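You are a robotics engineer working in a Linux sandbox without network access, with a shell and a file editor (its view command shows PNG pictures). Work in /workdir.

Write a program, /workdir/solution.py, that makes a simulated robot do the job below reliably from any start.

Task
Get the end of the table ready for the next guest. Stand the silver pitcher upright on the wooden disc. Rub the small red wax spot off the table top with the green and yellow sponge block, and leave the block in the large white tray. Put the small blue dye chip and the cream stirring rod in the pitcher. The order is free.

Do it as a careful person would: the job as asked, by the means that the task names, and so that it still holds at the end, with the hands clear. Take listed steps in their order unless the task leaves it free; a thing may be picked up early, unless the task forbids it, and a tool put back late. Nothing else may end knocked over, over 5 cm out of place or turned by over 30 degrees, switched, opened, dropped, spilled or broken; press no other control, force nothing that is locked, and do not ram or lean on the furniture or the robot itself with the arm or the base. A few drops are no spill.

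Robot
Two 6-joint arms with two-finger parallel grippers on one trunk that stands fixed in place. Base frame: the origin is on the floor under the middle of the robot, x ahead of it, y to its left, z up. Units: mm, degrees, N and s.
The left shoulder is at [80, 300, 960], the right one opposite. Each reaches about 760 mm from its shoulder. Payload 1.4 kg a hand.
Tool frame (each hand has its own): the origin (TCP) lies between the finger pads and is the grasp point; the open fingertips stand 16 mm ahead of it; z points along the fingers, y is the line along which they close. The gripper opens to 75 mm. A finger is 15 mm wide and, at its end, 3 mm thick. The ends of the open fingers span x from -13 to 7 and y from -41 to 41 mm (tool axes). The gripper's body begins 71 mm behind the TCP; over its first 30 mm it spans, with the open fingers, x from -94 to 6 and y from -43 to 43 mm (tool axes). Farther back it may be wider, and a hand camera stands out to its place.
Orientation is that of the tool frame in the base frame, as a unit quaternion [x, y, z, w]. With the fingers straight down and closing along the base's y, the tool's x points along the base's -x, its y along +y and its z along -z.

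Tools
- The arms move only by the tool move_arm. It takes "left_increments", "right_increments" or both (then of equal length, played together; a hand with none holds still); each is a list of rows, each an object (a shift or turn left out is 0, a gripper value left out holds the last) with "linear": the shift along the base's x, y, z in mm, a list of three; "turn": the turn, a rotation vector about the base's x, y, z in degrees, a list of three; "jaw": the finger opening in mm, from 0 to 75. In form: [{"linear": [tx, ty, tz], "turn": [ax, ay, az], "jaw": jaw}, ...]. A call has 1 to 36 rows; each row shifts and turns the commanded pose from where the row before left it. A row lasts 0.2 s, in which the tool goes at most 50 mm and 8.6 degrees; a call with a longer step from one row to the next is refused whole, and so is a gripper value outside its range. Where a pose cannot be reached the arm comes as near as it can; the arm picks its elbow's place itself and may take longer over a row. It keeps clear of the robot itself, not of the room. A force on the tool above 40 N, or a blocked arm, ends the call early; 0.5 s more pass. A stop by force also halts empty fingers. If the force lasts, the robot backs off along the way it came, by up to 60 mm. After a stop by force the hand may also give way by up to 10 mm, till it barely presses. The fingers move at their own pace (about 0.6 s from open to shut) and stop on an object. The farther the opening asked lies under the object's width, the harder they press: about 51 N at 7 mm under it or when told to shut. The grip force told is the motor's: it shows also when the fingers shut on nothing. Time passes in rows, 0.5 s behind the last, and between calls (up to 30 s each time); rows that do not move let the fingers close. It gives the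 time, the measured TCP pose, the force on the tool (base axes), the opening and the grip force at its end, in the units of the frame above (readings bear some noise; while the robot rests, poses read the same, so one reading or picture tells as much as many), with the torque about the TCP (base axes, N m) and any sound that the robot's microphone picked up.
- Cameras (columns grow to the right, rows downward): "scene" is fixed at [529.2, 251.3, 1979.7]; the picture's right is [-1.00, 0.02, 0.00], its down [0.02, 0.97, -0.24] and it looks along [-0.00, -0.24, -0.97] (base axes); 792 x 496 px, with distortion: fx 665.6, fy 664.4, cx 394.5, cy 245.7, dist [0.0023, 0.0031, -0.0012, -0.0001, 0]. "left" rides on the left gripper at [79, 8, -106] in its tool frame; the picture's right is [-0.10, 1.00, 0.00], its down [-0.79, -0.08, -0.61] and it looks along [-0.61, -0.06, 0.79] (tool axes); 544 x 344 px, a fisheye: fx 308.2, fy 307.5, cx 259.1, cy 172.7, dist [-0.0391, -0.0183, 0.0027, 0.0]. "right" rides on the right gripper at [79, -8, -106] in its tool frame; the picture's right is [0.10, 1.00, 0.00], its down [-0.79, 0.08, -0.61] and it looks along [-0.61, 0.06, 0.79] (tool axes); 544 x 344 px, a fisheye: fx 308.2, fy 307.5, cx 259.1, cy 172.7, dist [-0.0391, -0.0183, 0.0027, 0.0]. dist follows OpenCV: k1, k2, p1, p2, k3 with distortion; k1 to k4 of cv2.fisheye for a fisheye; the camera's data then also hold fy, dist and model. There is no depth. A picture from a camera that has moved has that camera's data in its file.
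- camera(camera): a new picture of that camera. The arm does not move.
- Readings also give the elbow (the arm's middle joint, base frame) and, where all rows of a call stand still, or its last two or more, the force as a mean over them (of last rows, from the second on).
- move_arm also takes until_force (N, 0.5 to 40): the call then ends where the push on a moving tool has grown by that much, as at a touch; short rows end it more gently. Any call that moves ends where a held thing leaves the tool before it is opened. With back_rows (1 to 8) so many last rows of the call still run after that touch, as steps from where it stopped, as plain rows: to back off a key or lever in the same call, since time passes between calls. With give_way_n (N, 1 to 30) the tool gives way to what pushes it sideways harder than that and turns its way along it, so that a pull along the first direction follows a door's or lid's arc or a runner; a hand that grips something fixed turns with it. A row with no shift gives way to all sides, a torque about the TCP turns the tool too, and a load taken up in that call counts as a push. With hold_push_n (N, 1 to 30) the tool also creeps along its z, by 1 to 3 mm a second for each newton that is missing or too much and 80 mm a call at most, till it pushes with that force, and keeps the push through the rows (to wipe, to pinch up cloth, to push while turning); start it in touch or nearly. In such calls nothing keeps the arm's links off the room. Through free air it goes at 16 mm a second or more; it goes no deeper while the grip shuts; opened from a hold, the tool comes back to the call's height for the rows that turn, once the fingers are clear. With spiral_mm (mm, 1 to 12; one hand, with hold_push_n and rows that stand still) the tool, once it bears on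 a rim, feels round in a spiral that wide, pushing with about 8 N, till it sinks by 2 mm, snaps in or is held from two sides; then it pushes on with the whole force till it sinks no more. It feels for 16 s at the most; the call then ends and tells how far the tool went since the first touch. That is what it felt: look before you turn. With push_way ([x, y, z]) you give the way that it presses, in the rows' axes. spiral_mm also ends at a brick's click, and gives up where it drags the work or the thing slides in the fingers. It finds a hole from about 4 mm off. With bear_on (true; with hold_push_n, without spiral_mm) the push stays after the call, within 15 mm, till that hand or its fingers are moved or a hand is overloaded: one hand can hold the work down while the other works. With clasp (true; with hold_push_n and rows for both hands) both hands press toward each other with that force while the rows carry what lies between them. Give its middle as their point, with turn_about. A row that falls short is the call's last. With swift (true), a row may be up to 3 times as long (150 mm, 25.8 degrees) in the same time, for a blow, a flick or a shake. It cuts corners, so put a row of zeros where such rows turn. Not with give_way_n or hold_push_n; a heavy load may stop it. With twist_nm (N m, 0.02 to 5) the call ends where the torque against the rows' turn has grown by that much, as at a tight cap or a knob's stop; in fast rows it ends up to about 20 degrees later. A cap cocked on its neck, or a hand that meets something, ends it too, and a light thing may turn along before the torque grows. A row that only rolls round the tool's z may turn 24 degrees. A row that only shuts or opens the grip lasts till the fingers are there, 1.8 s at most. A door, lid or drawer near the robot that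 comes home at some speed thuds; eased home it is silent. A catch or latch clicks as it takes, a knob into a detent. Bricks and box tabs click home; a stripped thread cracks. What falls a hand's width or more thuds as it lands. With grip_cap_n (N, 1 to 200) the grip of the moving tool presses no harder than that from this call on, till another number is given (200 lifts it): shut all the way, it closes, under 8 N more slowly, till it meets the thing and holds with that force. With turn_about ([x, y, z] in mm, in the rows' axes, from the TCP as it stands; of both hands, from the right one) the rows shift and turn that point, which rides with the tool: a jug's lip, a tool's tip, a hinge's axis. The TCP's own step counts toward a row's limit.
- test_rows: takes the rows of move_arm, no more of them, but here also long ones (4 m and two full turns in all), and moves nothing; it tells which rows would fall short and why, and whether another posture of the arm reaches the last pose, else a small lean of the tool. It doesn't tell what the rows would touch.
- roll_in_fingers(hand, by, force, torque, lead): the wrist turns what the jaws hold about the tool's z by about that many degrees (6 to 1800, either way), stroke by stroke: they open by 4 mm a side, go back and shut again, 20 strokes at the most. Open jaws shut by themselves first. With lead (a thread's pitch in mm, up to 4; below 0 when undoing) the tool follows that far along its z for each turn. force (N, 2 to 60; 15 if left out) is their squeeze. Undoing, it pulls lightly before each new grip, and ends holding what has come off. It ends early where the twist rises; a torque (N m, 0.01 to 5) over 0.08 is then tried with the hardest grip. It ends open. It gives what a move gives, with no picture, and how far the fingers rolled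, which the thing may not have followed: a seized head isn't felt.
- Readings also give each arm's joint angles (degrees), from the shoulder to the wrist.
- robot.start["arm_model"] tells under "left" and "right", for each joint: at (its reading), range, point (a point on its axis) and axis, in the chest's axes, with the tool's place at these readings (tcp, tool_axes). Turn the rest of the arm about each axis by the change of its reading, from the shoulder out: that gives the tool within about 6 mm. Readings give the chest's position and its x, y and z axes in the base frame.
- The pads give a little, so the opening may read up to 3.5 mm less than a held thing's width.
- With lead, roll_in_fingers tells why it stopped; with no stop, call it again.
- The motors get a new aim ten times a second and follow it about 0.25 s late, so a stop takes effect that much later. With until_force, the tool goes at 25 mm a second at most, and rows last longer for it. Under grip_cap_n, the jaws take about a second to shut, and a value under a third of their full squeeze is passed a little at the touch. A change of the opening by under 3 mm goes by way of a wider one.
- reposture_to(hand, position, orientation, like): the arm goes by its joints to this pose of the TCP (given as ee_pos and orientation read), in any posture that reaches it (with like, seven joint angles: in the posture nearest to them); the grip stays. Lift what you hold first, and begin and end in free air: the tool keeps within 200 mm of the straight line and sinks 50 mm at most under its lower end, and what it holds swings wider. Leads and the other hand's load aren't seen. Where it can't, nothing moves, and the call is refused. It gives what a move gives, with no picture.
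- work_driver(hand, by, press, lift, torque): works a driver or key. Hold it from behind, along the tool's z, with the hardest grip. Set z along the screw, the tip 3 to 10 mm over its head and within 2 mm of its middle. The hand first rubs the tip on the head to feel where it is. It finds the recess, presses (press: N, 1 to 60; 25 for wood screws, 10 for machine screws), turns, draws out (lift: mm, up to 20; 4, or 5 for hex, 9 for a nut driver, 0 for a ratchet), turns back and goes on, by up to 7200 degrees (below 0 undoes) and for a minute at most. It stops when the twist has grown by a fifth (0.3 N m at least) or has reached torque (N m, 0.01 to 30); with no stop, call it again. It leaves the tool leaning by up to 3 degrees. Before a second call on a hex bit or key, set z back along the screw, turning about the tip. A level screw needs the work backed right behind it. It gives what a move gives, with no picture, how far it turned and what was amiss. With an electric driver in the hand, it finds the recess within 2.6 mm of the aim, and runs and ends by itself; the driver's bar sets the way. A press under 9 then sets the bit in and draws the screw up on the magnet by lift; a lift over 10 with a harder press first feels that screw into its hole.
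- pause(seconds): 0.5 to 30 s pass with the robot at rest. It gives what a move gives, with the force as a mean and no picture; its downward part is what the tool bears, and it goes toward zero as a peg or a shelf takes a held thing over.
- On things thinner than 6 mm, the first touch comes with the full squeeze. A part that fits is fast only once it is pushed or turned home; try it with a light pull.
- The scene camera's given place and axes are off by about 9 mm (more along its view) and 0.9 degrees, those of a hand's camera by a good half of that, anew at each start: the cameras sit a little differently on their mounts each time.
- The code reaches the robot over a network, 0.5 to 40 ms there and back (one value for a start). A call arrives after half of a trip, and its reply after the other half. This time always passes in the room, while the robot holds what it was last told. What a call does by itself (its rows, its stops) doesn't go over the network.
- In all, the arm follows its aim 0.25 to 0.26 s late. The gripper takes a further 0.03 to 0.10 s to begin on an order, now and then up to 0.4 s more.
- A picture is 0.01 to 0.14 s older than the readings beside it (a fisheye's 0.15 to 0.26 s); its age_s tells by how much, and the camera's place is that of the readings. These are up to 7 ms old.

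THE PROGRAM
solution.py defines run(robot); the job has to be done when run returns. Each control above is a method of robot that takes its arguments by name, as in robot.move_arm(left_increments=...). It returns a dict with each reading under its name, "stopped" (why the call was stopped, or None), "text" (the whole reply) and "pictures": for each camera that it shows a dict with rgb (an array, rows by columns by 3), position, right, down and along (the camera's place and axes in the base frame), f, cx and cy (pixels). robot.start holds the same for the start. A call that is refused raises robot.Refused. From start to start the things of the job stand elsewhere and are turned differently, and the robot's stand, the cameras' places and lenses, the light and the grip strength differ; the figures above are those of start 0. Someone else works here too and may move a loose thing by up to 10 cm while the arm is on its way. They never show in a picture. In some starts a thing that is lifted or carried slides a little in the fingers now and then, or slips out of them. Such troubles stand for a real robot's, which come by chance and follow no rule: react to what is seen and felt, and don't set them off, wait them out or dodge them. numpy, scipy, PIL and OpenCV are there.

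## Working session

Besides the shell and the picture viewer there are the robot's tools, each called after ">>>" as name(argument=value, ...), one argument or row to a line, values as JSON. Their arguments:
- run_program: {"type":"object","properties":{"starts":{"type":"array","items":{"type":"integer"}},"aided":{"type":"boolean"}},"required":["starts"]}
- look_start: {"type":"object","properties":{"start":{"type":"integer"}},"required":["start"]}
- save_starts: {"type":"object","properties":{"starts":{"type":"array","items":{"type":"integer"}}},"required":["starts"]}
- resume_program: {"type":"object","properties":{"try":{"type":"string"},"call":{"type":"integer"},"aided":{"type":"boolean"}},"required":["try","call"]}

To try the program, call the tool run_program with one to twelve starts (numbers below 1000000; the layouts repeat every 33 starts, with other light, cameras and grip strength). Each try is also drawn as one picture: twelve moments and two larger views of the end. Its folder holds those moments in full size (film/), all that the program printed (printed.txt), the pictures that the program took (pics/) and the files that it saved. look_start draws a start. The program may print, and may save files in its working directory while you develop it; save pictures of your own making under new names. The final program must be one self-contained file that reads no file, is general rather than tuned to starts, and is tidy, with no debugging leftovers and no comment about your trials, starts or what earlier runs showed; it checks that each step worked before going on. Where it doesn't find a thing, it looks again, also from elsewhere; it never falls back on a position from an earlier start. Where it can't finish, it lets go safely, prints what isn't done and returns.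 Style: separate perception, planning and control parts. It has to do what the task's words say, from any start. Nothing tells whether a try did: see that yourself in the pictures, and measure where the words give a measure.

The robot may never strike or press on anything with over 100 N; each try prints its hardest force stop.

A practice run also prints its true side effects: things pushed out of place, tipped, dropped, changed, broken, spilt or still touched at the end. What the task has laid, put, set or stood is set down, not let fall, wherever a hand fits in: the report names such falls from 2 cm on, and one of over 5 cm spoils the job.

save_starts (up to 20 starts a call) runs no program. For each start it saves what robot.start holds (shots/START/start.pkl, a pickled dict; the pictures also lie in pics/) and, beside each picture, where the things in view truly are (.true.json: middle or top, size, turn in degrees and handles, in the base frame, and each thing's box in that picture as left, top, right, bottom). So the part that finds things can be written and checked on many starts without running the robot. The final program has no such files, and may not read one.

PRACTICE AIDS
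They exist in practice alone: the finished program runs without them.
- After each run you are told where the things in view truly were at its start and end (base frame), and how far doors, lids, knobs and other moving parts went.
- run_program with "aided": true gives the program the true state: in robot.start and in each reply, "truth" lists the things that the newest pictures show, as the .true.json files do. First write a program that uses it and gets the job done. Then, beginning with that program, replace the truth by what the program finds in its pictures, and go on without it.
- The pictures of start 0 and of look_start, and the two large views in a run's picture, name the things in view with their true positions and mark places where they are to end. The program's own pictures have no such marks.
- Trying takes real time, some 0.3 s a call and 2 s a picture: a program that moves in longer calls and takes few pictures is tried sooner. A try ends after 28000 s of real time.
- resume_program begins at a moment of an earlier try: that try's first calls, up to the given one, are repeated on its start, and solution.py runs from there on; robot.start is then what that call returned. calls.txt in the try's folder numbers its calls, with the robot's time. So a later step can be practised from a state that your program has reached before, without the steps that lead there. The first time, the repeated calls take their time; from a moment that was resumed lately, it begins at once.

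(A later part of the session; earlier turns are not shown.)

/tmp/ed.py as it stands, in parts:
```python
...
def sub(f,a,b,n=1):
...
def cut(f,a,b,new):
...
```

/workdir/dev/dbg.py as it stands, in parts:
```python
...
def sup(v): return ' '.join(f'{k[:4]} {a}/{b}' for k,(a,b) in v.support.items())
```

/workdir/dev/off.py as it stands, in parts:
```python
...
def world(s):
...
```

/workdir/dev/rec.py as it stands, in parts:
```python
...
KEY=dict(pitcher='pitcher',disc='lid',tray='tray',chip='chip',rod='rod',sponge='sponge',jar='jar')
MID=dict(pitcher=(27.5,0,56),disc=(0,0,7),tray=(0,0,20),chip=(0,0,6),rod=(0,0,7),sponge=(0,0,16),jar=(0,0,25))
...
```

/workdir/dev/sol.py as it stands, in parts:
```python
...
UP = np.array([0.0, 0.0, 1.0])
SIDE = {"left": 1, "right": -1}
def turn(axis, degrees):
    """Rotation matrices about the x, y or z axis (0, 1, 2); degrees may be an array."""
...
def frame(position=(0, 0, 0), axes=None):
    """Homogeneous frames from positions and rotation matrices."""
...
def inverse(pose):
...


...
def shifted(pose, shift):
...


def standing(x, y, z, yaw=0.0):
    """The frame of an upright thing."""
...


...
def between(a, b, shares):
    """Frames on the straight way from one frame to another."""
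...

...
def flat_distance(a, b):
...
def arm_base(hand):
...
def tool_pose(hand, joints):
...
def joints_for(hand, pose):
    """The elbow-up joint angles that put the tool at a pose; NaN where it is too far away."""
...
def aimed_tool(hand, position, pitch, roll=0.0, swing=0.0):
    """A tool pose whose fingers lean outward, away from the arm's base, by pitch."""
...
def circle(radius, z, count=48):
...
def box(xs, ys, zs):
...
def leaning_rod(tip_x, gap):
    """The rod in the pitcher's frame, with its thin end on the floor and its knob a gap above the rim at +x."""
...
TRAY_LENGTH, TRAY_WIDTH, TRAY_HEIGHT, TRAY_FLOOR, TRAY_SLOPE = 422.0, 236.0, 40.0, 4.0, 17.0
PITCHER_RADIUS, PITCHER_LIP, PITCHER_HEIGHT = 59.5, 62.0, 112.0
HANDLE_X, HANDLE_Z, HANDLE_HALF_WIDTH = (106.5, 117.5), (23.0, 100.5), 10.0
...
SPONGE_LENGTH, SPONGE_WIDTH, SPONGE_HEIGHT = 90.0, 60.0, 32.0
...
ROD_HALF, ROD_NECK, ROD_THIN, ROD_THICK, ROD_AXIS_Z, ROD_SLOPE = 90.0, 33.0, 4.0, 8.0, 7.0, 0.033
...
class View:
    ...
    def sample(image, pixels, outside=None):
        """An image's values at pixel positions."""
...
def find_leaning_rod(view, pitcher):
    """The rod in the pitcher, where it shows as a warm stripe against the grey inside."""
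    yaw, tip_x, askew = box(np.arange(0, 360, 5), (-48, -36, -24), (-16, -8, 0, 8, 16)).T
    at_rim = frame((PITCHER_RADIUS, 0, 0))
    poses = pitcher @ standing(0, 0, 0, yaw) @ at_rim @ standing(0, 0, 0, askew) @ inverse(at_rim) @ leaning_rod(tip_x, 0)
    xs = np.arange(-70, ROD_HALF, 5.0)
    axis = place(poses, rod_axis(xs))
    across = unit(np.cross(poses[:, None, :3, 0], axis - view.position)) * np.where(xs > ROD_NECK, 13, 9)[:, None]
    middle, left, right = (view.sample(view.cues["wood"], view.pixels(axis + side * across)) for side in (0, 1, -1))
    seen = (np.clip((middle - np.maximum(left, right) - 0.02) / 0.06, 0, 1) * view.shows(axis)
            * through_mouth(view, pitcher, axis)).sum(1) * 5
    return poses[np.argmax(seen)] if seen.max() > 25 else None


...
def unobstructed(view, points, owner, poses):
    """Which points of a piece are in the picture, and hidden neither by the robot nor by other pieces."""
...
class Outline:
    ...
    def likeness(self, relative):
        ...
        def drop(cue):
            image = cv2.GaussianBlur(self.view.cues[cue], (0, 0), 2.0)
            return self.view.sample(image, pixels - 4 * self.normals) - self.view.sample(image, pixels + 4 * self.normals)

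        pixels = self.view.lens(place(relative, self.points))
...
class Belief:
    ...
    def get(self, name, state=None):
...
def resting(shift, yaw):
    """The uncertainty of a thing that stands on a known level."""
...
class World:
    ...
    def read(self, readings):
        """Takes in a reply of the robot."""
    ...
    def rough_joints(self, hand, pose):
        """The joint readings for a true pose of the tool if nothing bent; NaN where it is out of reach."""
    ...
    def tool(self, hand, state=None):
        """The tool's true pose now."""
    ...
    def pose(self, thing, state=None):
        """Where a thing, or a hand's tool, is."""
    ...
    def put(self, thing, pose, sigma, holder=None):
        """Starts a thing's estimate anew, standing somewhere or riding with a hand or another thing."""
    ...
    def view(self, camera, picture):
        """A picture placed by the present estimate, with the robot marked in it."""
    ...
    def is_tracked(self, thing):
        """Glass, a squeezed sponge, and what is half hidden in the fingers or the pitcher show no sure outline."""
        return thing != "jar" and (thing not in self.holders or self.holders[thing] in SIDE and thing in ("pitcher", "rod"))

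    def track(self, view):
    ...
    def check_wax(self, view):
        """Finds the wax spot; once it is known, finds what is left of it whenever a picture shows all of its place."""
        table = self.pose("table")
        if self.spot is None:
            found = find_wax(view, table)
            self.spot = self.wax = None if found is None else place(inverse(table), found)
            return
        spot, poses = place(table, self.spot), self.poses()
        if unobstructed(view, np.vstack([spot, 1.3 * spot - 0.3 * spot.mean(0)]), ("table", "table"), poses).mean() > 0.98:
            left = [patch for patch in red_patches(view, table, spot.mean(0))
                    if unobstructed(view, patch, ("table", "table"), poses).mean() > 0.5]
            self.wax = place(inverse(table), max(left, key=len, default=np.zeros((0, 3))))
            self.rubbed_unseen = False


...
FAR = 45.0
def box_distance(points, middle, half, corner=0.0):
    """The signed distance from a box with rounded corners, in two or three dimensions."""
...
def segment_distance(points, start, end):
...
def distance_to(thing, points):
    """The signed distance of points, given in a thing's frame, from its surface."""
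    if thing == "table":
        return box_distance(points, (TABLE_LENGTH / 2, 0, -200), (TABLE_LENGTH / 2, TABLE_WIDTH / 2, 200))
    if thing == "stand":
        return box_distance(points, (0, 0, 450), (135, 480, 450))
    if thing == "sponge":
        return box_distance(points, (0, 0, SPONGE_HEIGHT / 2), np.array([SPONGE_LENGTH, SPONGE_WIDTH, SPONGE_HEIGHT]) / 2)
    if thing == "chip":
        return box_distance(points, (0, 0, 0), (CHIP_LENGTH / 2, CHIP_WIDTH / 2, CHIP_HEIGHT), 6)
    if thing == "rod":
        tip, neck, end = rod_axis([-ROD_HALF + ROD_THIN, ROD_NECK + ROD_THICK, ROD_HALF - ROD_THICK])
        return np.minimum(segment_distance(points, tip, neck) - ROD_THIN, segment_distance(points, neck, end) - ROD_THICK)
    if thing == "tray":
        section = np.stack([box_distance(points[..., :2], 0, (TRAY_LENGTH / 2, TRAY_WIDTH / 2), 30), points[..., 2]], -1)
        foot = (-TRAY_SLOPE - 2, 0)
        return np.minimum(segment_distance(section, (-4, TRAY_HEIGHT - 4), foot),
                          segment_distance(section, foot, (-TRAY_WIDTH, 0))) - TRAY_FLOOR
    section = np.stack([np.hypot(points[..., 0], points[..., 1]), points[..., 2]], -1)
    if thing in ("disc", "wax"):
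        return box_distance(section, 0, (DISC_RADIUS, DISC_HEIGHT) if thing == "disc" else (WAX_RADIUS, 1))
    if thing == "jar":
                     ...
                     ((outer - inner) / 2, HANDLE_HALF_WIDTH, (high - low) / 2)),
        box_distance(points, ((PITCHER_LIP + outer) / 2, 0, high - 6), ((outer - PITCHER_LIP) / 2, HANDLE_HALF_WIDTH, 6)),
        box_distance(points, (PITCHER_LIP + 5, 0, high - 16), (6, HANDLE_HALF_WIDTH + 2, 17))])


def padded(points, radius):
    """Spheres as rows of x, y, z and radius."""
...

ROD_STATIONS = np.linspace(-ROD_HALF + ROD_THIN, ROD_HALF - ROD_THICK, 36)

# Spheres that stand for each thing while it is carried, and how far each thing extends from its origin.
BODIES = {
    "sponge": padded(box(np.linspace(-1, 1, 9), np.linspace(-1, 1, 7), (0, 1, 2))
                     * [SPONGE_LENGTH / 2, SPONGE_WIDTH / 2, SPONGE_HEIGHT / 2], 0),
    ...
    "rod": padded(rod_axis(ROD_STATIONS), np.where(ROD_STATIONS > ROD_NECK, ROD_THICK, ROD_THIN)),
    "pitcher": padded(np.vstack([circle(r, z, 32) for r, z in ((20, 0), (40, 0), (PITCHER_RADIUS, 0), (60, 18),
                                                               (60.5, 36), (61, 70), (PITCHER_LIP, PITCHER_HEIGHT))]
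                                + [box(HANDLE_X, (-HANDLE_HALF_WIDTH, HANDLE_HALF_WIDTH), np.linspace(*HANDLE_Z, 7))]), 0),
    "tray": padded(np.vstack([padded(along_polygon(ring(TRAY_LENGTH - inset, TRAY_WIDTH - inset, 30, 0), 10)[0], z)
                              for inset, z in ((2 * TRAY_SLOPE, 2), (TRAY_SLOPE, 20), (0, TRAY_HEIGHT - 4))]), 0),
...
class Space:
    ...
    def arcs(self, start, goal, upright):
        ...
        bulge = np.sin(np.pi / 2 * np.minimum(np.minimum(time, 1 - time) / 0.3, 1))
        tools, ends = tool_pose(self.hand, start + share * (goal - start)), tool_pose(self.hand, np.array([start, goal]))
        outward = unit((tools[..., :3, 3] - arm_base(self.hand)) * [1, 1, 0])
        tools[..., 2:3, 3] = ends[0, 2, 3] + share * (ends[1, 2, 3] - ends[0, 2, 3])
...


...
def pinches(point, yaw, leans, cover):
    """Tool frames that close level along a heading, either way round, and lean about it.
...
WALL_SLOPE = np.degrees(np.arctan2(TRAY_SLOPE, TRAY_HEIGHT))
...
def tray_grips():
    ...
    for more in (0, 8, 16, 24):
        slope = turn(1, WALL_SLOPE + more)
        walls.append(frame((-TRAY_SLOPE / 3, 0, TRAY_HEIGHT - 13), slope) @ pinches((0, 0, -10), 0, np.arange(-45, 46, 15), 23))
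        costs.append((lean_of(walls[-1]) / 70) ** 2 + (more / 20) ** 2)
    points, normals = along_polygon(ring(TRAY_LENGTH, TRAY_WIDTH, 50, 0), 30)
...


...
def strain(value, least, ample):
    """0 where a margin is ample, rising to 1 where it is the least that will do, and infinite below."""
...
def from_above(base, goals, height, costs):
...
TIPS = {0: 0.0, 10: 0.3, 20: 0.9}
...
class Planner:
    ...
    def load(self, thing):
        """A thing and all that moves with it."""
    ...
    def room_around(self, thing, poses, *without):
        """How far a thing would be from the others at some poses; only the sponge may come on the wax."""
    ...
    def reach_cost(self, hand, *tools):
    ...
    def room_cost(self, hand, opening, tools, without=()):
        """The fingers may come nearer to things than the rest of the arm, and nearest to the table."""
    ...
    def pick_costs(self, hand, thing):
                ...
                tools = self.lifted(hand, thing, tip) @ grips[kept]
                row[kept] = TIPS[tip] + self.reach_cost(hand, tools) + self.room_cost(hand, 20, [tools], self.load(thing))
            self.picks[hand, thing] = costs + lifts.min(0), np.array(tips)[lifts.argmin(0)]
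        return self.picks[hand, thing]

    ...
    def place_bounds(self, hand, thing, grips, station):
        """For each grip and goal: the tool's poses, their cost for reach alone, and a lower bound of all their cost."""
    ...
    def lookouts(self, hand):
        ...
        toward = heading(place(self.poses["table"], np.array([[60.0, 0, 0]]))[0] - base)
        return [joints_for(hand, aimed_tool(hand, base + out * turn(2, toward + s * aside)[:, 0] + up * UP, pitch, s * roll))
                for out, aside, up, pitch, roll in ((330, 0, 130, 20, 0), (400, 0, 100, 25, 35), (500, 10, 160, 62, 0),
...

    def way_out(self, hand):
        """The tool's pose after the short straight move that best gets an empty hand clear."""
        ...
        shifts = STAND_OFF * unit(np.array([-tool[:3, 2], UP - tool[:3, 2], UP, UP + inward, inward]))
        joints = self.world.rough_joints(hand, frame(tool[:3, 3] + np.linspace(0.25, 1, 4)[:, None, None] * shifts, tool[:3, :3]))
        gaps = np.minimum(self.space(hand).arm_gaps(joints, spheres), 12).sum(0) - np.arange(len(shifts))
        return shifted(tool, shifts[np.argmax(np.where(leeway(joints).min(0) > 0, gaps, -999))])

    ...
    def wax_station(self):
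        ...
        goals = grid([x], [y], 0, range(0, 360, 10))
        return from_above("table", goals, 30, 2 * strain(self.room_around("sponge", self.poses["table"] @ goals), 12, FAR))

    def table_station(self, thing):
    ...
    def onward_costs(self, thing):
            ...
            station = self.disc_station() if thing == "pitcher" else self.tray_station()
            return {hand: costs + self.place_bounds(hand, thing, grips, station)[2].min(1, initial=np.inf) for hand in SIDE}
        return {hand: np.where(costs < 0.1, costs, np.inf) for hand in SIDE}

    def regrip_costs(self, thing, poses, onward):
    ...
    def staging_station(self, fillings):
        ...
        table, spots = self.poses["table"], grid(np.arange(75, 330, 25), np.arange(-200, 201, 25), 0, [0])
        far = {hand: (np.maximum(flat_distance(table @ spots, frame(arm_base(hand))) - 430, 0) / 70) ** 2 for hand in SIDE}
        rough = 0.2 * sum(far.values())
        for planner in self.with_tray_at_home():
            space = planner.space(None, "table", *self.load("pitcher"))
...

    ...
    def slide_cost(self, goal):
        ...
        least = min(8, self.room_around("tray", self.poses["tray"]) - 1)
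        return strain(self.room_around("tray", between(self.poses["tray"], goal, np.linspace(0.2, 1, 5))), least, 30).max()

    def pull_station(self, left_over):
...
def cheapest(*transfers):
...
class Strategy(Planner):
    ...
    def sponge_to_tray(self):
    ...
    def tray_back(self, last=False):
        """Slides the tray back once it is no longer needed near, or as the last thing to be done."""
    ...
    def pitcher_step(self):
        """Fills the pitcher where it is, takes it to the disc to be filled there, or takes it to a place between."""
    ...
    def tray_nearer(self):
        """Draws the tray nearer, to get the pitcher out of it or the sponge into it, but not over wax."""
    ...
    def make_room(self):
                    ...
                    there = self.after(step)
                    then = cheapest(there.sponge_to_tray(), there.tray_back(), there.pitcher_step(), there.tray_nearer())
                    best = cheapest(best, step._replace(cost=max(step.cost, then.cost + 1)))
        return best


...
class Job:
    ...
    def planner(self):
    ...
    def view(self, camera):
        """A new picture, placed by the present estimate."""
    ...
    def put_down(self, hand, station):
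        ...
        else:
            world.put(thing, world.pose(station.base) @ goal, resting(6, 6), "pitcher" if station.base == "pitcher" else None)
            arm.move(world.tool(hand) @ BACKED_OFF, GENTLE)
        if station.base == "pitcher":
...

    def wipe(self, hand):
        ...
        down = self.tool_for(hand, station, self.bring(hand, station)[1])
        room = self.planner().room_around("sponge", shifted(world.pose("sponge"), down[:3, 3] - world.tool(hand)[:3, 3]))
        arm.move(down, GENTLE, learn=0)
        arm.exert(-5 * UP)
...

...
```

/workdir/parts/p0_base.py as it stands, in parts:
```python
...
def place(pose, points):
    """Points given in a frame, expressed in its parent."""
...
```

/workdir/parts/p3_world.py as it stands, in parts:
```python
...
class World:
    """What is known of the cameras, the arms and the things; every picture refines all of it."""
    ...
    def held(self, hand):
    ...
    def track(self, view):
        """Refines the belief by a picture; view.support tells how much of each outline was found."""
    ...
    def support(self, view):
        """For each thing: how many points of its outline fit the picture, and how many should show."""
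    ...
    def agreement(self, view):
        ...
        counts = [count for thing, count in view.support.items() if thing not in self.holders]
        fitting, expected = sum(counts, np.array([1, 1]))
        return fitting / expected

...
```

```bash
cd /workdir/dev && python3 - <<'EOF'
from ed import *
sub('p1_see.py','''    poses = pitcher @ standing(0, 0, 0, yaw) @ at_rim @ standing(0, 0, 0, askew) @ inverse(at_rim) @ leaning_rod(tip_x, 0)
''','''    turned = standing(0, 0, 0, yaw) @ at_rim @ standing(0, 0, 0, askew) @ inverse(at_rim)
    poses = pitcher @ turned @ leaning_rod(tip_x, 0)
''')
sub('p2_fit.py','''            return self.view.sample(image, pixels - 4 * self.normals) - self.view.sample(image, pixels + 4 * self.normals)
''','''            inner, outer = (self.view.sample(image, pixels + step * self.normals) for step in (-4, 4))
            return inner - outer
''')
sub('p3_world.py','''        return thing != "jar" and (thing not in self.holders or self.holders[thing] in SIDE and thing in ("pitcher", "rod"))
''','''        if thing in self.holders:
            return self.holders[thing] in SIDE and thing in ("pitcher", "rod")
        return thing != "jar"
''')
sub('p3_world.py','''        if unobstructed(view, np.vstack([spot, 1.3 * spot - 0.3 * spot.mean(0)]), ("table", "table"), poses).mean() > 0.98:
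''','''        around = np.vstack([spot, 1.3 * spot - 0.3 * spot.mean(0)])
        if unobstructed(view, around, ("table", "table"), poses).mean() > 0.98:
''')
sub('p4_space.py','''        return box_distance(points, (0, 0, SPONGE_HEIGHT / 2), np.array([SPONGE_LENGTH, SPONGE_WIDTH, SPONGE_HEIGHT]) / 2)
''','''        half = np.array([SPONGE_LENGTH, SPONGE_WIDTH, SPONGE_HEIGHT]) / 2
        return box_distance(points, half * UP, half)
''')
sub('p4_space.py','''        return np.minimum(segment_distance(points, tip, neck) - ROD_THIN, segment_distance(points, neck, end) - ROD_THICK)
''','''        return np.minimum(segment_distance(points, tip, neck) - ROD_THIN,
                          segment_distance(points, neck, end) - ROD_THICK)
''')
sub('p4_space.py','''        section = np.stack([box_distance(points[..., :2], 0, (TRAY_LENGTH / 2, TRAY_WIDTH / 2), 30), points[..., 2]], -1)
        foot = (-TRAY_SLOPE - 2, 0)
''','''        outside = box_distance(points[..., :2], 0, (TRAY_LENGTH / 2, TRAY_WIDTH / 2), 30)
        section, foot = np.stack([outside, points[..., 2]], -1), (-TRAY_SLOPE - 2, 0)
''')
sub('p4_space.py','''        box_distance(points, ((PITCHER_LIP + outer) / 2, 0, high - 6), ((outer - PITCHER_LIP) / 2, HANDLE_HALF_WIDTH, 6)),
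''','''        box_distance(points, ((PITCHER_LIP + outer) / 2, 0, high - 6),
                     ((outer - PITCHER_LIP) / 2, HANDLE_HALF_WIDTH, 6)),
''')
cut('p4_space.py','ROD_STATIONS = np','# Spheres that stand for each','''ROD_STATIONS = np.linspace(-ROD_HALF + ROD_THIN, ROD_HALF - ROD_THICK, 36)
PITCHER_RINGS = ((20, 0), (40, 0), (PITCHER_RADIUS, 0), (60, 18), (60.5, 36), (61, 70), (PITCHER_LIP, PITCHER_HEIGHT))
HANDLE_POINTS = box(HANDLE_X, (-HANDLE_HALF_WIDTH, HANDLE_HALF_WIDTH), np.linspace(*HANDLE_Z, 7))

''')
cut('p4_space.py','    "pitcher": padded(np.vstack([circle(r, z, 32)','    "tray": padded(np.vstack([padded(along','''    "pitcher": padded(np.vstack([circle(radius, z, 32) for radius, z in PITCHER_RINGS] + [HANDLE_POINTS]), 0),
''')
sub('p4_space.py','''        tools, ends = tool_pose(self.hand, start + share * (goal - start)), tool_pose(self.hand, np.array([start, goal]))
''','''        ends = tool_pose(self.hand, np.array([start, goal]))
        tools = tool_pose(self.hand, start + share * (goal - start))
''')
sub('p5_plan.py','''        slope = turn(1, WALL_SLOPE + more)
        walls.append(frame((-TRAY_SLOPE / 3, 0, TRAY_HEIGHT - 13), slope) @ pinches((0, 0, -10), 0, np.arange(-45, 46, 15), 23))
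''','''        wall = frame((-TRAY_SLOPE / 3, 0, TRAY_HEIGHT - 13), turn(1, WALL_SLOPE + more))
        walls.append(wall @ pinches((0, 0, -10), 0, np.arange(-45, 46, 15), 23))
''')
sub('p5_plan.py','''                row[kept] = TIPS[tip] + self.reach_cost(hand, tools) + self.room_cost(hand, 20, [tools], self.load(thing))
''','''                room = self.room_cost(hand, 20, [tools], self.load(thing))
                row[kept] = TIPS[tip] + self.reach_cost(hand, tools) + room
''')
cut('p5_plan.py','        return [joints_for(hand, aimed_tool(hand, base + out','    def way_out','''        stands = ((330, 0, 130, 20, 0), (400, 0, 100, 25, 35), (500, 10, 160, 62, 0), (430, 35, 140, 45, 0),
                  (430, -20, 140, 45, 0))
        tools = [aimed_tool(hand, base + out * turn(2, toward + s * aside)[:, 0] + up * UP, pitch, s * roll)
                 for out, aside, up, pitch, roll in stands]
        return joints_for(hand, np.array(tools))

''')
sub('p5_plan.py','''        joints = self.world.rough_joints(hand, frame(tool[:3, 3] + np.linspace(0.25, 1, 4)[:, None, None] * shifts, tool[:3, :3]))
''','''        ways = frame(tool[:3, 3] + np.linspace(0.25, 1, 4)[:, None, None] * shifts, tool[:3, :3])
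        joints = self.world.rough_joints(hand, ways)
''')
sub('p5_plan.py','''        return from_above("table", goals, 30, 2 * strain(self.room_around("sponge", self.poses["table"] @ goals), 12, FAR))
''','''        room = self.room_around("sponge", self.poses["table"] @ goals)
        return from_above("table", goals, 30, 2 * strain(room, 12, FAR))
''')
sub('p5_plan.py','''            return {hand: costs + self.place_bounds(hand, thing, grips, station)[2].min(1, initial=np.inf) for hand in SIDE}
''','''            return {hand: costs + self.place_bounds(hand, thing, grips, station)[2].min(1, initial=np.inf)
                    for hand in SIDE}
''')
sub('p5_plan.py','''        far = {hand: (np.maximum(flat_distance(table @ spots, frame(arm_base(hand))) - 430, 0) / 70) ** 2 for hand in SIDE}
''','''        far = {hand: (np.maximum(flat_distance(table @ spots, frame(arm_base(hand))) - 430, 0) / 70) ** 2
               for hand in SIDE}
''')
sub('p5_plan.py','''        return strain(self.room_around("tray", between(self.poses["tray"], goal, np.linspace(0.2, 1, 5))), least, 30).max()
''','''        way = between(self.poses["tray"], goal, np.linspace(0.2, 1, 5))
        return strain(self.room_around("tray", way), least, 30).max()
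''')
sub('p5_plan.py','''                    then = cheapest(there.sponge_to_tray(), there.tray_back(), there.pitcher_step(), there.tray_nearer())
''','''                    then = cheapest(there.sponge_to_tray(), there.tray_back(), there.pitcher_step(),
                                    there.tray_nearer())
''')
sub('p7_job.py','''            world.put(thing, world.pose(station.base) @ goal, resting(6, 6), "pitcher" if station.base == "pitcher" else None)
''','''            holder = "pitcher" if station.base == "pitcher" else None
            world.put(thing, world.pose(station.base) @ goal, resting(6, 6), holder)
''')
sub('p7_job.py','''        room = self.planner().room_around("sponge", shifted(world.pose("sponge"), down[:3, 3] - world.tool(hand)[:3, 3]))
''','''        on_wax = shifted(world.pose("sponge"), down[:3, 3] - world.tool(hand)[:3, 3])
        room = self.planner().room_around("sponge", on_wax)
''')
EOF
python3 build.py; awk 'length>120 {print FILENAME":"FNR": "$0}' ../parts/*.py; cat > lint.py <<'EOF'
import ast,re,sys
src=open('/workdir/dev/sol.py').read();t=ast.parse(src)
loads={}
for n in ast.walk(t):
    if isinstance(n,ast.Name) and isinstance(n.ctx,ast.Load): loads[n.id]=loads.get(n.id,0)+1
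    if isinstance(n,ast.Attribute) and isinstance(n.ctx,ast.Load): loads[n.attr]=loads.get(n.attr,0)+1
defs=[]
for n in t.body:
    if isinstance(n,(ast.FunctionDef,ast.ClassDef)):
        defs.append(n.name)
        if isinstance(n,ast.ClassDef): defs+=[m.name for m in n.body if isinstance(m,ast.FunctionDef) and not m.name.startswith('__')]
    elif isinstance(n,ast.Assign): defs+=[x.id for tg in n.targets for x in ast.walk(tg) if isinstance(x,ast.Name)]
    elif isinstance(n,(ast.Import,ast.ImportFrom)): defs+=[(a.asname or a.name) for a in n.names]
print('unused',[d for d in defs if d not in loads])
top=[n.name for n in t.body if isinstance(n,(ast.FunctionDef,ast.ClassDef))]+[x.id for n in t.body if isinstance(n,ast.Assign) for tg in n.targets for x in ast.walk(tg) if isinstance(x,ast.Name)]
print('dups',{d for d in top if top.count(d)>1})
print('attrs never read',{n.attr for n in ast.walk(t) if isinstance(n,ast.Attribute) and isinstance(n.ctx,ast.Store) and n.attr not in loads})
for f in ast.walk(t):
    if isinstance(f,ast.FunctionDef):
        st={n.id for n in ast.walk(f) if isinstance(n,ast.Name) and isinstance(n.ctx,ast.Store)}|{a.arg for a in f.args.args}
        ld={n.id for n in ast.walk(f) if isinstance(n,ast.Name) and isinstance(n.ctx,ast.Load)}
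        u=st-ld-{'_','self'}
        if u: print(f.name,u)
EOF
python3 lint.py; cat ../parts/p2_fit.py
```

```text
unused []
dups set()
attrs never read set()


# ======================================================================================
# Perception: outlines, and the joint estimate of cameras, arms and things
# ======================================================================================

# The cues of which one is higher on each piece than beside it, with the least step that counts as its edge.
# The pitcher's body mirrors what is around it, so any step in its cues counts.
EDGE_CUES = {"table": {"wood": 0.035}, "tray": {"pale": 0.035}, "body": {"light": 0.12, "wood": 0.03},
             "grip": {"dark": 0.06}, "bar": {"dark": 0.06}, "disc": {"light": 0.04, "wood": 0.025},
             "scourer": {"green": 0.05}, "chip": {"blue": 0.08}, "shaft": {"cream": 0.02, "wood": 0.04},
             "knob": {"cream": 0.02, "wood": 0.04}, "fingers": {"dark": 0.08}}
SHAPE_DOUBT = {"table": 2.5, "tray": 1.5, "pitcher": 1.0, "sponge": 1.2}

# The open right gripper's outline as its own camera sees it, in the tool's frame; the left is its mirror.
FINGER_OUTLINE = [
    [[6, -61.7, -66.5], [6, -61.9, -53.8], [6, -53.3, -30.5], [6, -45.3, -10.6], [6, -41.8, 9.6]],
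    [[-8.1, -37.8, 13.2], [-17.3, -38.3, 6.3], [-45.8, -40.5, -22.0]],
    [[4.7, -23.9, -62.0], [3.6, -6.0, -62.0]],
    [[-16.7, 4.0, -62.0], [-16.4, 22.0, -62.0]],
    [[-56.7, 42.0, -35.6], [-34.8, 40.0, -10.7], [-7.2, 37.8, 13.6]],
    [[6, 40.5, 12.1], [6, 45.0, -9.3], [6, 53.6, -29.9], [6, 62.9, -53.0]],
    [[6, 62.0, -59.8], [6, 40.0, -74.6]],
]


def subdivide(view, pose, chain, spacing=7.0):
    """Points along a chain of corners, some pixels apart in the picture, and the chain's direction there."""
    chain = np.asarray(chain, float)
    chain = chain[np.append(True, np.abs(np.diff(chain, axis=0)).sum(1) > 0)]
    share = np.linspace(0, 1, 200 if len(chain) < 8 else 24, endpoint=False)[None, :, None]
    sides = np.diff(chain, axis=0)[:, None]
    dense = (chain[:-1, None] + share * sides).reshape(-1, 3)
    direction = unit(sides + 0 * share).reshape(-1, 3)
    steps = np.linalg.norm(np.diff(view.pixels(place(pose, dense)), axis=0), axis=1)
    run = np.cumsum(np.minimum(steps, 3 * spacing))
    index = np.searchsorted(run, np.arange(spacing / 2, run[-1], spacing))
    return dense[index], direction[index]


def silhouette(view, pose, corners):
    """The corners of a convex piece that form its outline in a picture, in order and closed."""
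    rays = place(pose, corners) - view.position
    ahead = unit(unit(rays).mean(0))
    depth = rays @ ahead
    if depth.min() < 10 or ahead @ view.pose[:3, 2] < 0.2:
        return None
    right = unit(np.cross(ahead, [0.1, 0.9, 0.3]))
    flat = np.stack([rays @ right, rays @ np.cross(ahead, right)], 1) / depth[:, None]
    order = cv2.convexHull((flat * 1000).astype(np.float32), clockwise=False, returnPoints=False)[:, 0]
    return corners[np.append(order, order[0])]


def outline_points(view, pose, thing, piece):
    """Points on a piece's outline, in the thing's frame, with their outward normals in the picture."""
    if piece == "table":
        half, (x, y, _) = TABLE_WIDTH / 2, place(inverse(pose), view.position[None])[0]
        right, near, left = -TABLE_THICKNESS * np.array([y < -half, x < 0, y > half])
        chain = [[800, -half, right], [0, -half, right], [0, -half, near], [0, half, near], [0, half, left],
                 [800, half, left]]
    elif piece == "disc":
        chain = circle(DISC_RADIUS, DISC_HEIGHT)[-np.arange(49) % 48]
    else:
        chain = silhouette(view, pose, PIECES[thing][piece])
        if chain is None:
            return np.zeros((0, 3)), np.zeros((0, 2))
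    size = np.ptp(view.pixels(place(pose, np.array(chain, float))), axis=0).max()
    points, direction = subdivide(view, pose, chain, np.clip(size / 12, 2.0, 8.0))
    return points, picture_normals(view, pose, points, direction)


def picture_normals(view, pose, points, direction):
    tangent = unit(view.pixels(place(pose, points + 0.1 * direction)) - view.pixels(place(pose, points)))
    return tangent[:, ::-1] * [1, -1]


FACES = {(thing, piece): np.unique(ConvexHull(corners, qhull_options="QJ").equations.round(2), axis=0)
         for thing, pieces in PIECES.items() if thing != "table" for piece, corners in pieces.items()}


def behind(view, points, pose, faces, margin=3.0):
    """Which points a convex piece hides from the camera, or nearly so."""
    start = place(inverse(pose), points) @ faces[:, :3].T + faces[:, 3] - margin
    end = place(inverse(pose), view.position[None]) @ faces[:, :3].T + faces[:, 3] - margin
    crossing = start / (start - end + 1e-9)
    enter = np.where(start > 0, np.where(end > 0, np.inf, crossing), 0).max(1)
    leave = np.where((start <= 0) & (end > 0), crossing, 1).min(1)
    return enter < leave


def unobstructed(view, points, owner, poses):
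    """Which points of a piece are in the picture, and hidden neither by the robot nor by other pieces."""
    clear = view.shows(points) & (unit(points - view.position) @ view.pose[:3, 2] > 0.5)
    for (thing, piece), faces in FACES.items():
        if thing not in poses or (thing, piece) == owner or (piece, owner[1]) == ("foam", "scourer"):
            continue
        hidden = behind(view, points, poses[thing], faces)
        if thing == "tray" and owner[0] != "table":
            rays = view.position - points
            at_rim = points + rays * np.maximum((TABLE_Z + TRAY_HEIGHT + 3 - points[:, 2:]) / rays[:, 2:], 0)
            hidden &= ~(in_tray(poses[thing], points, 5) & in_tray(poses[thing], at_rim, 8))
        clear &= ~hidden
    return clear


def edge_strength(piece, drop):
    """How many times the least step the cues fall off outward; drop tells that for one cue."""
    steps = np.array([drop(cue) / least for cue, least in EDGE_CUES[piece].items()])
    return np.linalg.norm(steps, axis=0) if piece == "body" else steps.max(0)


def find_edges(view, pixels, normals, piece, reach):
    """How far along each normal the piece's edge lies, in pixels; NaN where none shows."""
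    steps = np.arange(-reach - 2, reach + 2.1, 0.5)
    line = pixels[:, None] + steps[:, None] * normals[:, None]
    along = normals[:, None, ::-1] * [1.5, -1.5]

    def drop(name):
        profile = sum(view.sample(view.cues[name], line + k * along) for k in (-1, 0, 1)) / 3
        return (profile[:, :-8] + 2 * profile[:, 2:-6] - 2 * profile[:, 6:-2] - profile[:, 8:]) / 3

    response = edge_strength(piece, drop)
    if piece != "fingers":
        covered = view.sample(view.hidden, line, outside=1)
        response *= cv2.dilate(covered, np.ones((1, 9), np.uint8))[:, 4:-4] == 0
    steps = steps[4:-4]
    best = np.argmax(response * np.exp(-0.5 * (steps / (0.8 * reach)) ** 2), axis=1).clip(2, len(steps) - 3)
    rows = np.arange(len(best))
    best = (best - 1 + np.argmax([response[rows, best + k] for k in (-1, 0, 1)], axis=0))
    before, peak, after = (response[rows, best + k] for k in (-1, 0, 1))
    fine = np.clip(0.25 * (before - after) / np.minimum(before - 2 * peak + after, -1e-9), -0.5, 0.5)
    return np.where((peak > 1) & (peak >= before) & (peak >= after), steps[best] + fine, np.nan)


class Outline:
    """Points on the part of a piece's outline that should show in a picture, and the edges found near them."""

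    def __init__(self, view, pose, thing, piece, points, normals):
        self.view, self.thing, self.piece, self.points, self.normals = view, thing, piece, points, normals
        self.expected = len(points)
        self.pixels = view.pixels(place(pose, points))
        pixels_per_mm = view.focal[0] / np.linalg.norm(place(pose, points) - view.position, axis=1)
        self.noise = np.hypot(0.6, SHAPE_DOUBT.get(thing, 0.8) * pixels_per_mm)

    def likeness(self, relative):
        """How well the outline lies on edges, for poses of the thing in the camera's frame."""
        def drop(cue):
            image = cv2.GaussianBlur(self.view.cues[cue], (0, 0), 2.0)
            inner, outer = (self.view.sample(image, pixels + step * self.normals) for step in (-4, 4))
            return inner - outer

        pixels = self.view.lens(place(relative, self.points))
        return np.clip(edge_strength(self.piece, drop) / 2, 0, 1).mean(-1) * np.sqrt(self.expected)

    def seek(self, reach):
        """Keeps the points that have an edge within reach, in pixels."""
        offsets = find_edges(self.view, self.pixels, self.normals, self.piece, reach)
        found = np.isfinite(offsets)
        self.points, self.normals, self.noise = self.points[found], self.normals[found], self.noise[found]
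        self.targets = self.pixels[found] + offsets[found, None] * self.normals
        self.width = np.hypot(self.noise, (reach - 3) / 3)
        self.weight = np.full(found.sum(), min(0.5, 8 / max(1, found.sum())))
        return self

    def misfit(self, relative):
        """Distances from the edges in pixels, for poses of the thing in the camera's frame."""
        return ((self.view.lens(place(relative, self.points)) - self.targets) * self.normals).sum(-1)


def outlines(view, poses, things):
    """The outlines that the pieces of some things should have in a picture."""
    found = []
    for thing, piece in ((thing, piece) for thing in things for piece in PIECES[thing] if piece in EDGE_CUES):
        points, normals = outline_points(view, poses[thing], thing, piece)
        clear = unobstructed(view, place(poses[thing], points), (thing, piece), poses) if len(points) else []
        if np.sum(clear) >= 3:
            found.append(Outline(view, poses[thing], thing, piece, points[clear], normals[clear]))
    return found


def finger_outline(view, hand, tool):
    """The outline of a hand's open fingers in the picture of its own camera."""
    chains = [np.array(c, float) if hand == "right" else np.multiply(c, [1, -1, 1])[::-1] for c in FINGER_OUTLINE]
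    points, direction = (np.vstack(part) for part in zip(*(subdivide(view, tool, chain, 8) for chain in chains)))
    return Outline(view, tool, hand, "fingers", points, picture_normals(view, tool, points, direction))


class Belief:
    """A Gaussian estimate of named groups of numbers."""

    def __init__(self):
        self.slots, self.mean, self.covariance = {}, np.zeros(0), np.zeros((0, 0))

    def reset(self, name, sigma):
        """Starts a group anew at zero, unrelated to the others."""
        if name not in self.slots:
            self.slots[name] = slice(len(self.mean), len(self.mean) + len(sigma))
            self.mean = np.pad(self.mean, (0, len(sigma)))
            self.covariance = np.pad(self.covariance, (0, len(sigma)))
        slot = self.slots[name]
        self.mean[slot] = self.covariance[slot] = self.covariance[:, slot] = 0
        self.covariance[slot, slot] = np.diag(np.square(sigma))

    def loosen(self, name, sigma):
        self.covariance[self.slots[name], self.slots[name]] += np.diag(np.square(sigma))

    def fade(self, name, kept, sigma):
        """Lets a group drift toward zero with the given spread, keeping a share of what was known."""
        slot = self.slots[name]
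        self.mean[slot] *= kept
        self.covariance[slot] *= kept
        self.covariance[:, slot] *= kept
        self.loosen(name, np.multiply(sigma, np.sqrt(1 - kept ** 2)))

    def get(self, name, state=None):
        return (self.mean if state is None else state)[..., self.slots[name]]

    @staticmethod
    def linearise(function, state):
        """A function's values at a state, and their slopes along each of the state's numbers."""
        values = function(state + 1e-3 * np.vstack([np.zeros(len(state)), np.eye(len(state))]))
        return values[0], (values[1:] - values[0]) / 1e-3

    def spread(self, function):
        """The standard deviations of a function's values."""
        slopes = self.linearise(function, self.mean)[1]
        return np.sqrt(np.einsum("i...,ij,j...->...", slopes, self.covariance, slopes, optimize=True))

    def most_likely(self, score, random):
        """A state that scores well, found by drawing from the belief and then ever closer to the best draw."""
        best, root = self.mean, np.linalg.cholesky(self.covariance)
        whitened = np.zeros(len(best))
        for scale, count in ((1.3, 1200), (0.5, 400), (0.25, 300)):
            draws = whitened + scale * random.standard_normal((count, len(best))) * (np.arange(count) > 0)[:, None]
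            states = self.mean + draws @ root.T
            index = np.argmax(score(states))
            best, whitened = states[index], draws[index]
        return best

    def solve(self, misfits, start, width, weights):
        """The robust fit of this belief and some measurements: (mean, covariance)."""
        state, prior = start.copy(), np.linalg.inv(self.covariance)
        for _ in range(4):
            error, slopes = self.linearise(misfits, state)
            weight = weights / width ** 2 / (1 + (error / (1.5 * width)) ** 2) ** 2
            information = prior + (slopes * weight) @ slopes.T
            state += np.linalg.solve(information, prior @ (self.mean - state) - slopes @ (weight * error))
        return state, np.linalg.inv(information)


def nudge(values):
    """The small change of frame that six numbers stand for: a shift and a rotation vector."""
    return frame(values[..., :3], from_rotvec(values[..., 3:]))
```

```bash
cd /workdir/dev && python3 - <<'EOF'
from ed import *
sub('p3_world.py','sum(counts, np.array([1, 1]))','sum(counts, np.array([5, 5]))')
EOF
python3 build.py; head -20 t_sup.py; cat > t_agree.py <<'EOF'
from t_sup import *
from rec import KEY,MID
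import glob,copy,sol
def old(self,view):
    f,e=sum(view.support.values(), np.array([1, 1]));return f/e
new=World.agreement
def err(W,truth,th):
    t=[t for t in truth if KEY[th] in t['name']]
    return place(W.pose(th),np.array([MID[th]],float))[0]-t[0]['centre'] if t else np.full(3,np.nan)
runs=sorted(glob.glob('/workdir/runs/019_*'))
for i in eval(sys.argv[1]):
  for f in sorted(glob.glob(runs[i]+'/w*.pkl')):
    W,c,pic,truth=pickle.load(open(f,'rb'))
    if c not in SIDE or W.held(c) not in ('pitcher','rod'): continue
    o=[]
    for fn in (old,new):
        World.agreement=fn;X=copy.deepcopy(W);v=X.track(X.view(c,pic));o.append((err(X,truth,W.held(c))-err(X,truth,'tray'),new(X,v),sup(v)))
    if np.abs(o[0][0]-o[1][0]).max()>0.3: print(i,f.split('/')[-2:],W.held(c),o[0][0],'%.2f'%o[0][1],'->',o[1][0],'%.2f'%o[1][1],o[1][2],flush=True)
EOF
time bash both.sh t_agree.py "list(range(12))" | cut -c1-200
```

```text
from dbg import *
import glob,collections,sol
from rec import KEY,MID
def load(f):
    W,c,p,T=pickle.load(open(f,'rb'))
    if not hasattr(W,'gains'): W.gains=collections.defaultdict(lambda:1.0)
    return W,c,p,T
if __name__=='__main__':
  fs=sorted(glob.glob('/workdir/runs/01[23]*/w*.pkl'))[::9]
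  for dl,dw,lip in eval(sys.argv[1]):
    PIECES['tray']['tray']=np.vstack([ring(TRAY_LENGTH+dl,TRAY_WIDTH+dw,30,40),ring(TRAY_LENGTH+dl,TRAY_WIDTH+dw,30,40-lip),ring(TRAY_LENGTH-34,TRAY_WIDTH-34,15,1)])
    tot=collections.defaultdict(lambda:np.zeros(2))
    for f in fs:
        W,c,p,T=load(f)
        if 'tray' not in W.anchors or 'tray' in W.holders: continue
        v=W.view(c,p);W.belief.loosen('tray',(3,3,0,0,0,.3));W.fit_things(v,[t for t in W.anchors if W.is_tracked(t)])
        tot[c=='scene']+=v.support.get('tray',(0,0))
    print(dl,dw,lip,{k:round(a/b,3) for k,(a,b) in tot.items()},flush=True)
2 ['019_start14242', 'w020.pkl'] pitcher [-2.6 -3.3 -6.8] 0.24 -> [-2.8 -3.5 -7.3] 0.25 tray 0/15 pitc 69/87
3 ['019_start15250', 'w027.pkl'] pitcher [-3.9  0.2 -5.9] 0.39 -> [-3. -0. -1.] 0.70 tabl 11/11 tray 0/7 pitc 58/66
5 ['019_start17318', 'w020.pkl'] pitcher [-1.1  3.1 -4.6] 0.36 -> [ 0.1  3.5 -1.3] 0.78 tray 2/4 pitc 48/64
6 ['019_start3084', 'w069.pkl'] pitcher [-0.1 -4.  -8.6] 0.15 -> [ 0.2 -2.8 -1.1] 0.90 tabl 24/25 disc 14/14 tray 18/24 pitc 75/79
8 ['019_start5133', 'w072.pkl'] pitcher [-0.3 -2.5 -8.6] 0.12 -> [  0.4  -2.9 -17.3] 0.49 tabl 16/38 pitc 63/81
10 ['019_start8190', 'w054.pkl'] rod [5.2 6.6 0.7] 1.00 -> [5.2 6.7 0.2] 1.00 rod 19/41
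10 ['019_start8190', 'w067.pkl'] pitcher [ 4.  -1.4 -9. ] 0.26 -> [ 5.3 -2.8 -2.5] 0.62 tabl 36/52 disc 9/24 rod 2/9 pitc 73/84
real	2m15.707s
user	3m54.191s
sys	0m1.612s
```

```bash
cd /workdir/dev && cat ov.py | head -20; grep -n "^  7[0-6] " ../runs/019_start5133/full.txt | cut -c1-200; python3 ov.py 019_start5133 71 72 73 74
```

```text
import sys,glob,cv2,numpy as np
d=sys.argv[1];ims=[]
for k in sys.argv[2:]:
    f=glob.glob(f'/workdir/runs/{d}/o{int(k):03d}_*.jpg')[0];im=cv2.imread(f);im=cv2.resize(im,(816,516),interpolation=cv2.INTER_AREA);cv2.putText(im,k,(5,25),0,.8,(0,255,255),2);ims.append(im)
while len(ims)%2: ims.append(0*ims[0])
cv2.imwrite('/workdir/view/t.png',np.vstack([np.hstack(ims[i:i+2]) for i in range(0,len(ims),2)]))
114:  70 #224 t478 right pitc 59/94 | pit(-0,-1,-1)tilt 8/4 dis(-1,-1,-0) tra(-0,0,1) rod(12,6,11) spo(0,0,-0) jar(1,-2,0)
116:  71 #225 t478 scene tabl 101/101 disc 26/26 tray 48/49 spon 18/22 rod 2/23 pitc 26/33 | pit(0,-2,-1)tilt 8/4 dis(-2,-1,-0) tra(-0,0,1) rod(13,4,11) spo(0,0,-0) jar(1,-2,0)
118:  72 #227 t485 right tabl 0/36 pitc 70/85 | pit(-1,-2,-8)tilt 3/3 dis(-2,-1,-0) tra(-0,0,1) rod(15,4,-2) spo(0,0,-0) jar(1,-2,0)
120:  73 #228 t485 scene tabl 91/91 disc 8/8 tray 52/52 spon 37/37 rod 2/22 pitc 18/27 | pit(2,-2,-7)tilt 3/3 dis(-2,-0,-0) tra(-0,0,1) rod(18,5,-1) spo(0,0,-0) jar(1,-2,0)
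122:  74 #241 t509 scene tabl 104/104 tray 68/68 spon 37/37 rod 0/23 pitc 49/53 | pit(1,-1,-0) dis(-2,-0,-0) tra(-0,1,1) rod(17,5,6) spo(1,1,-0) jar(1,-1,0)
```

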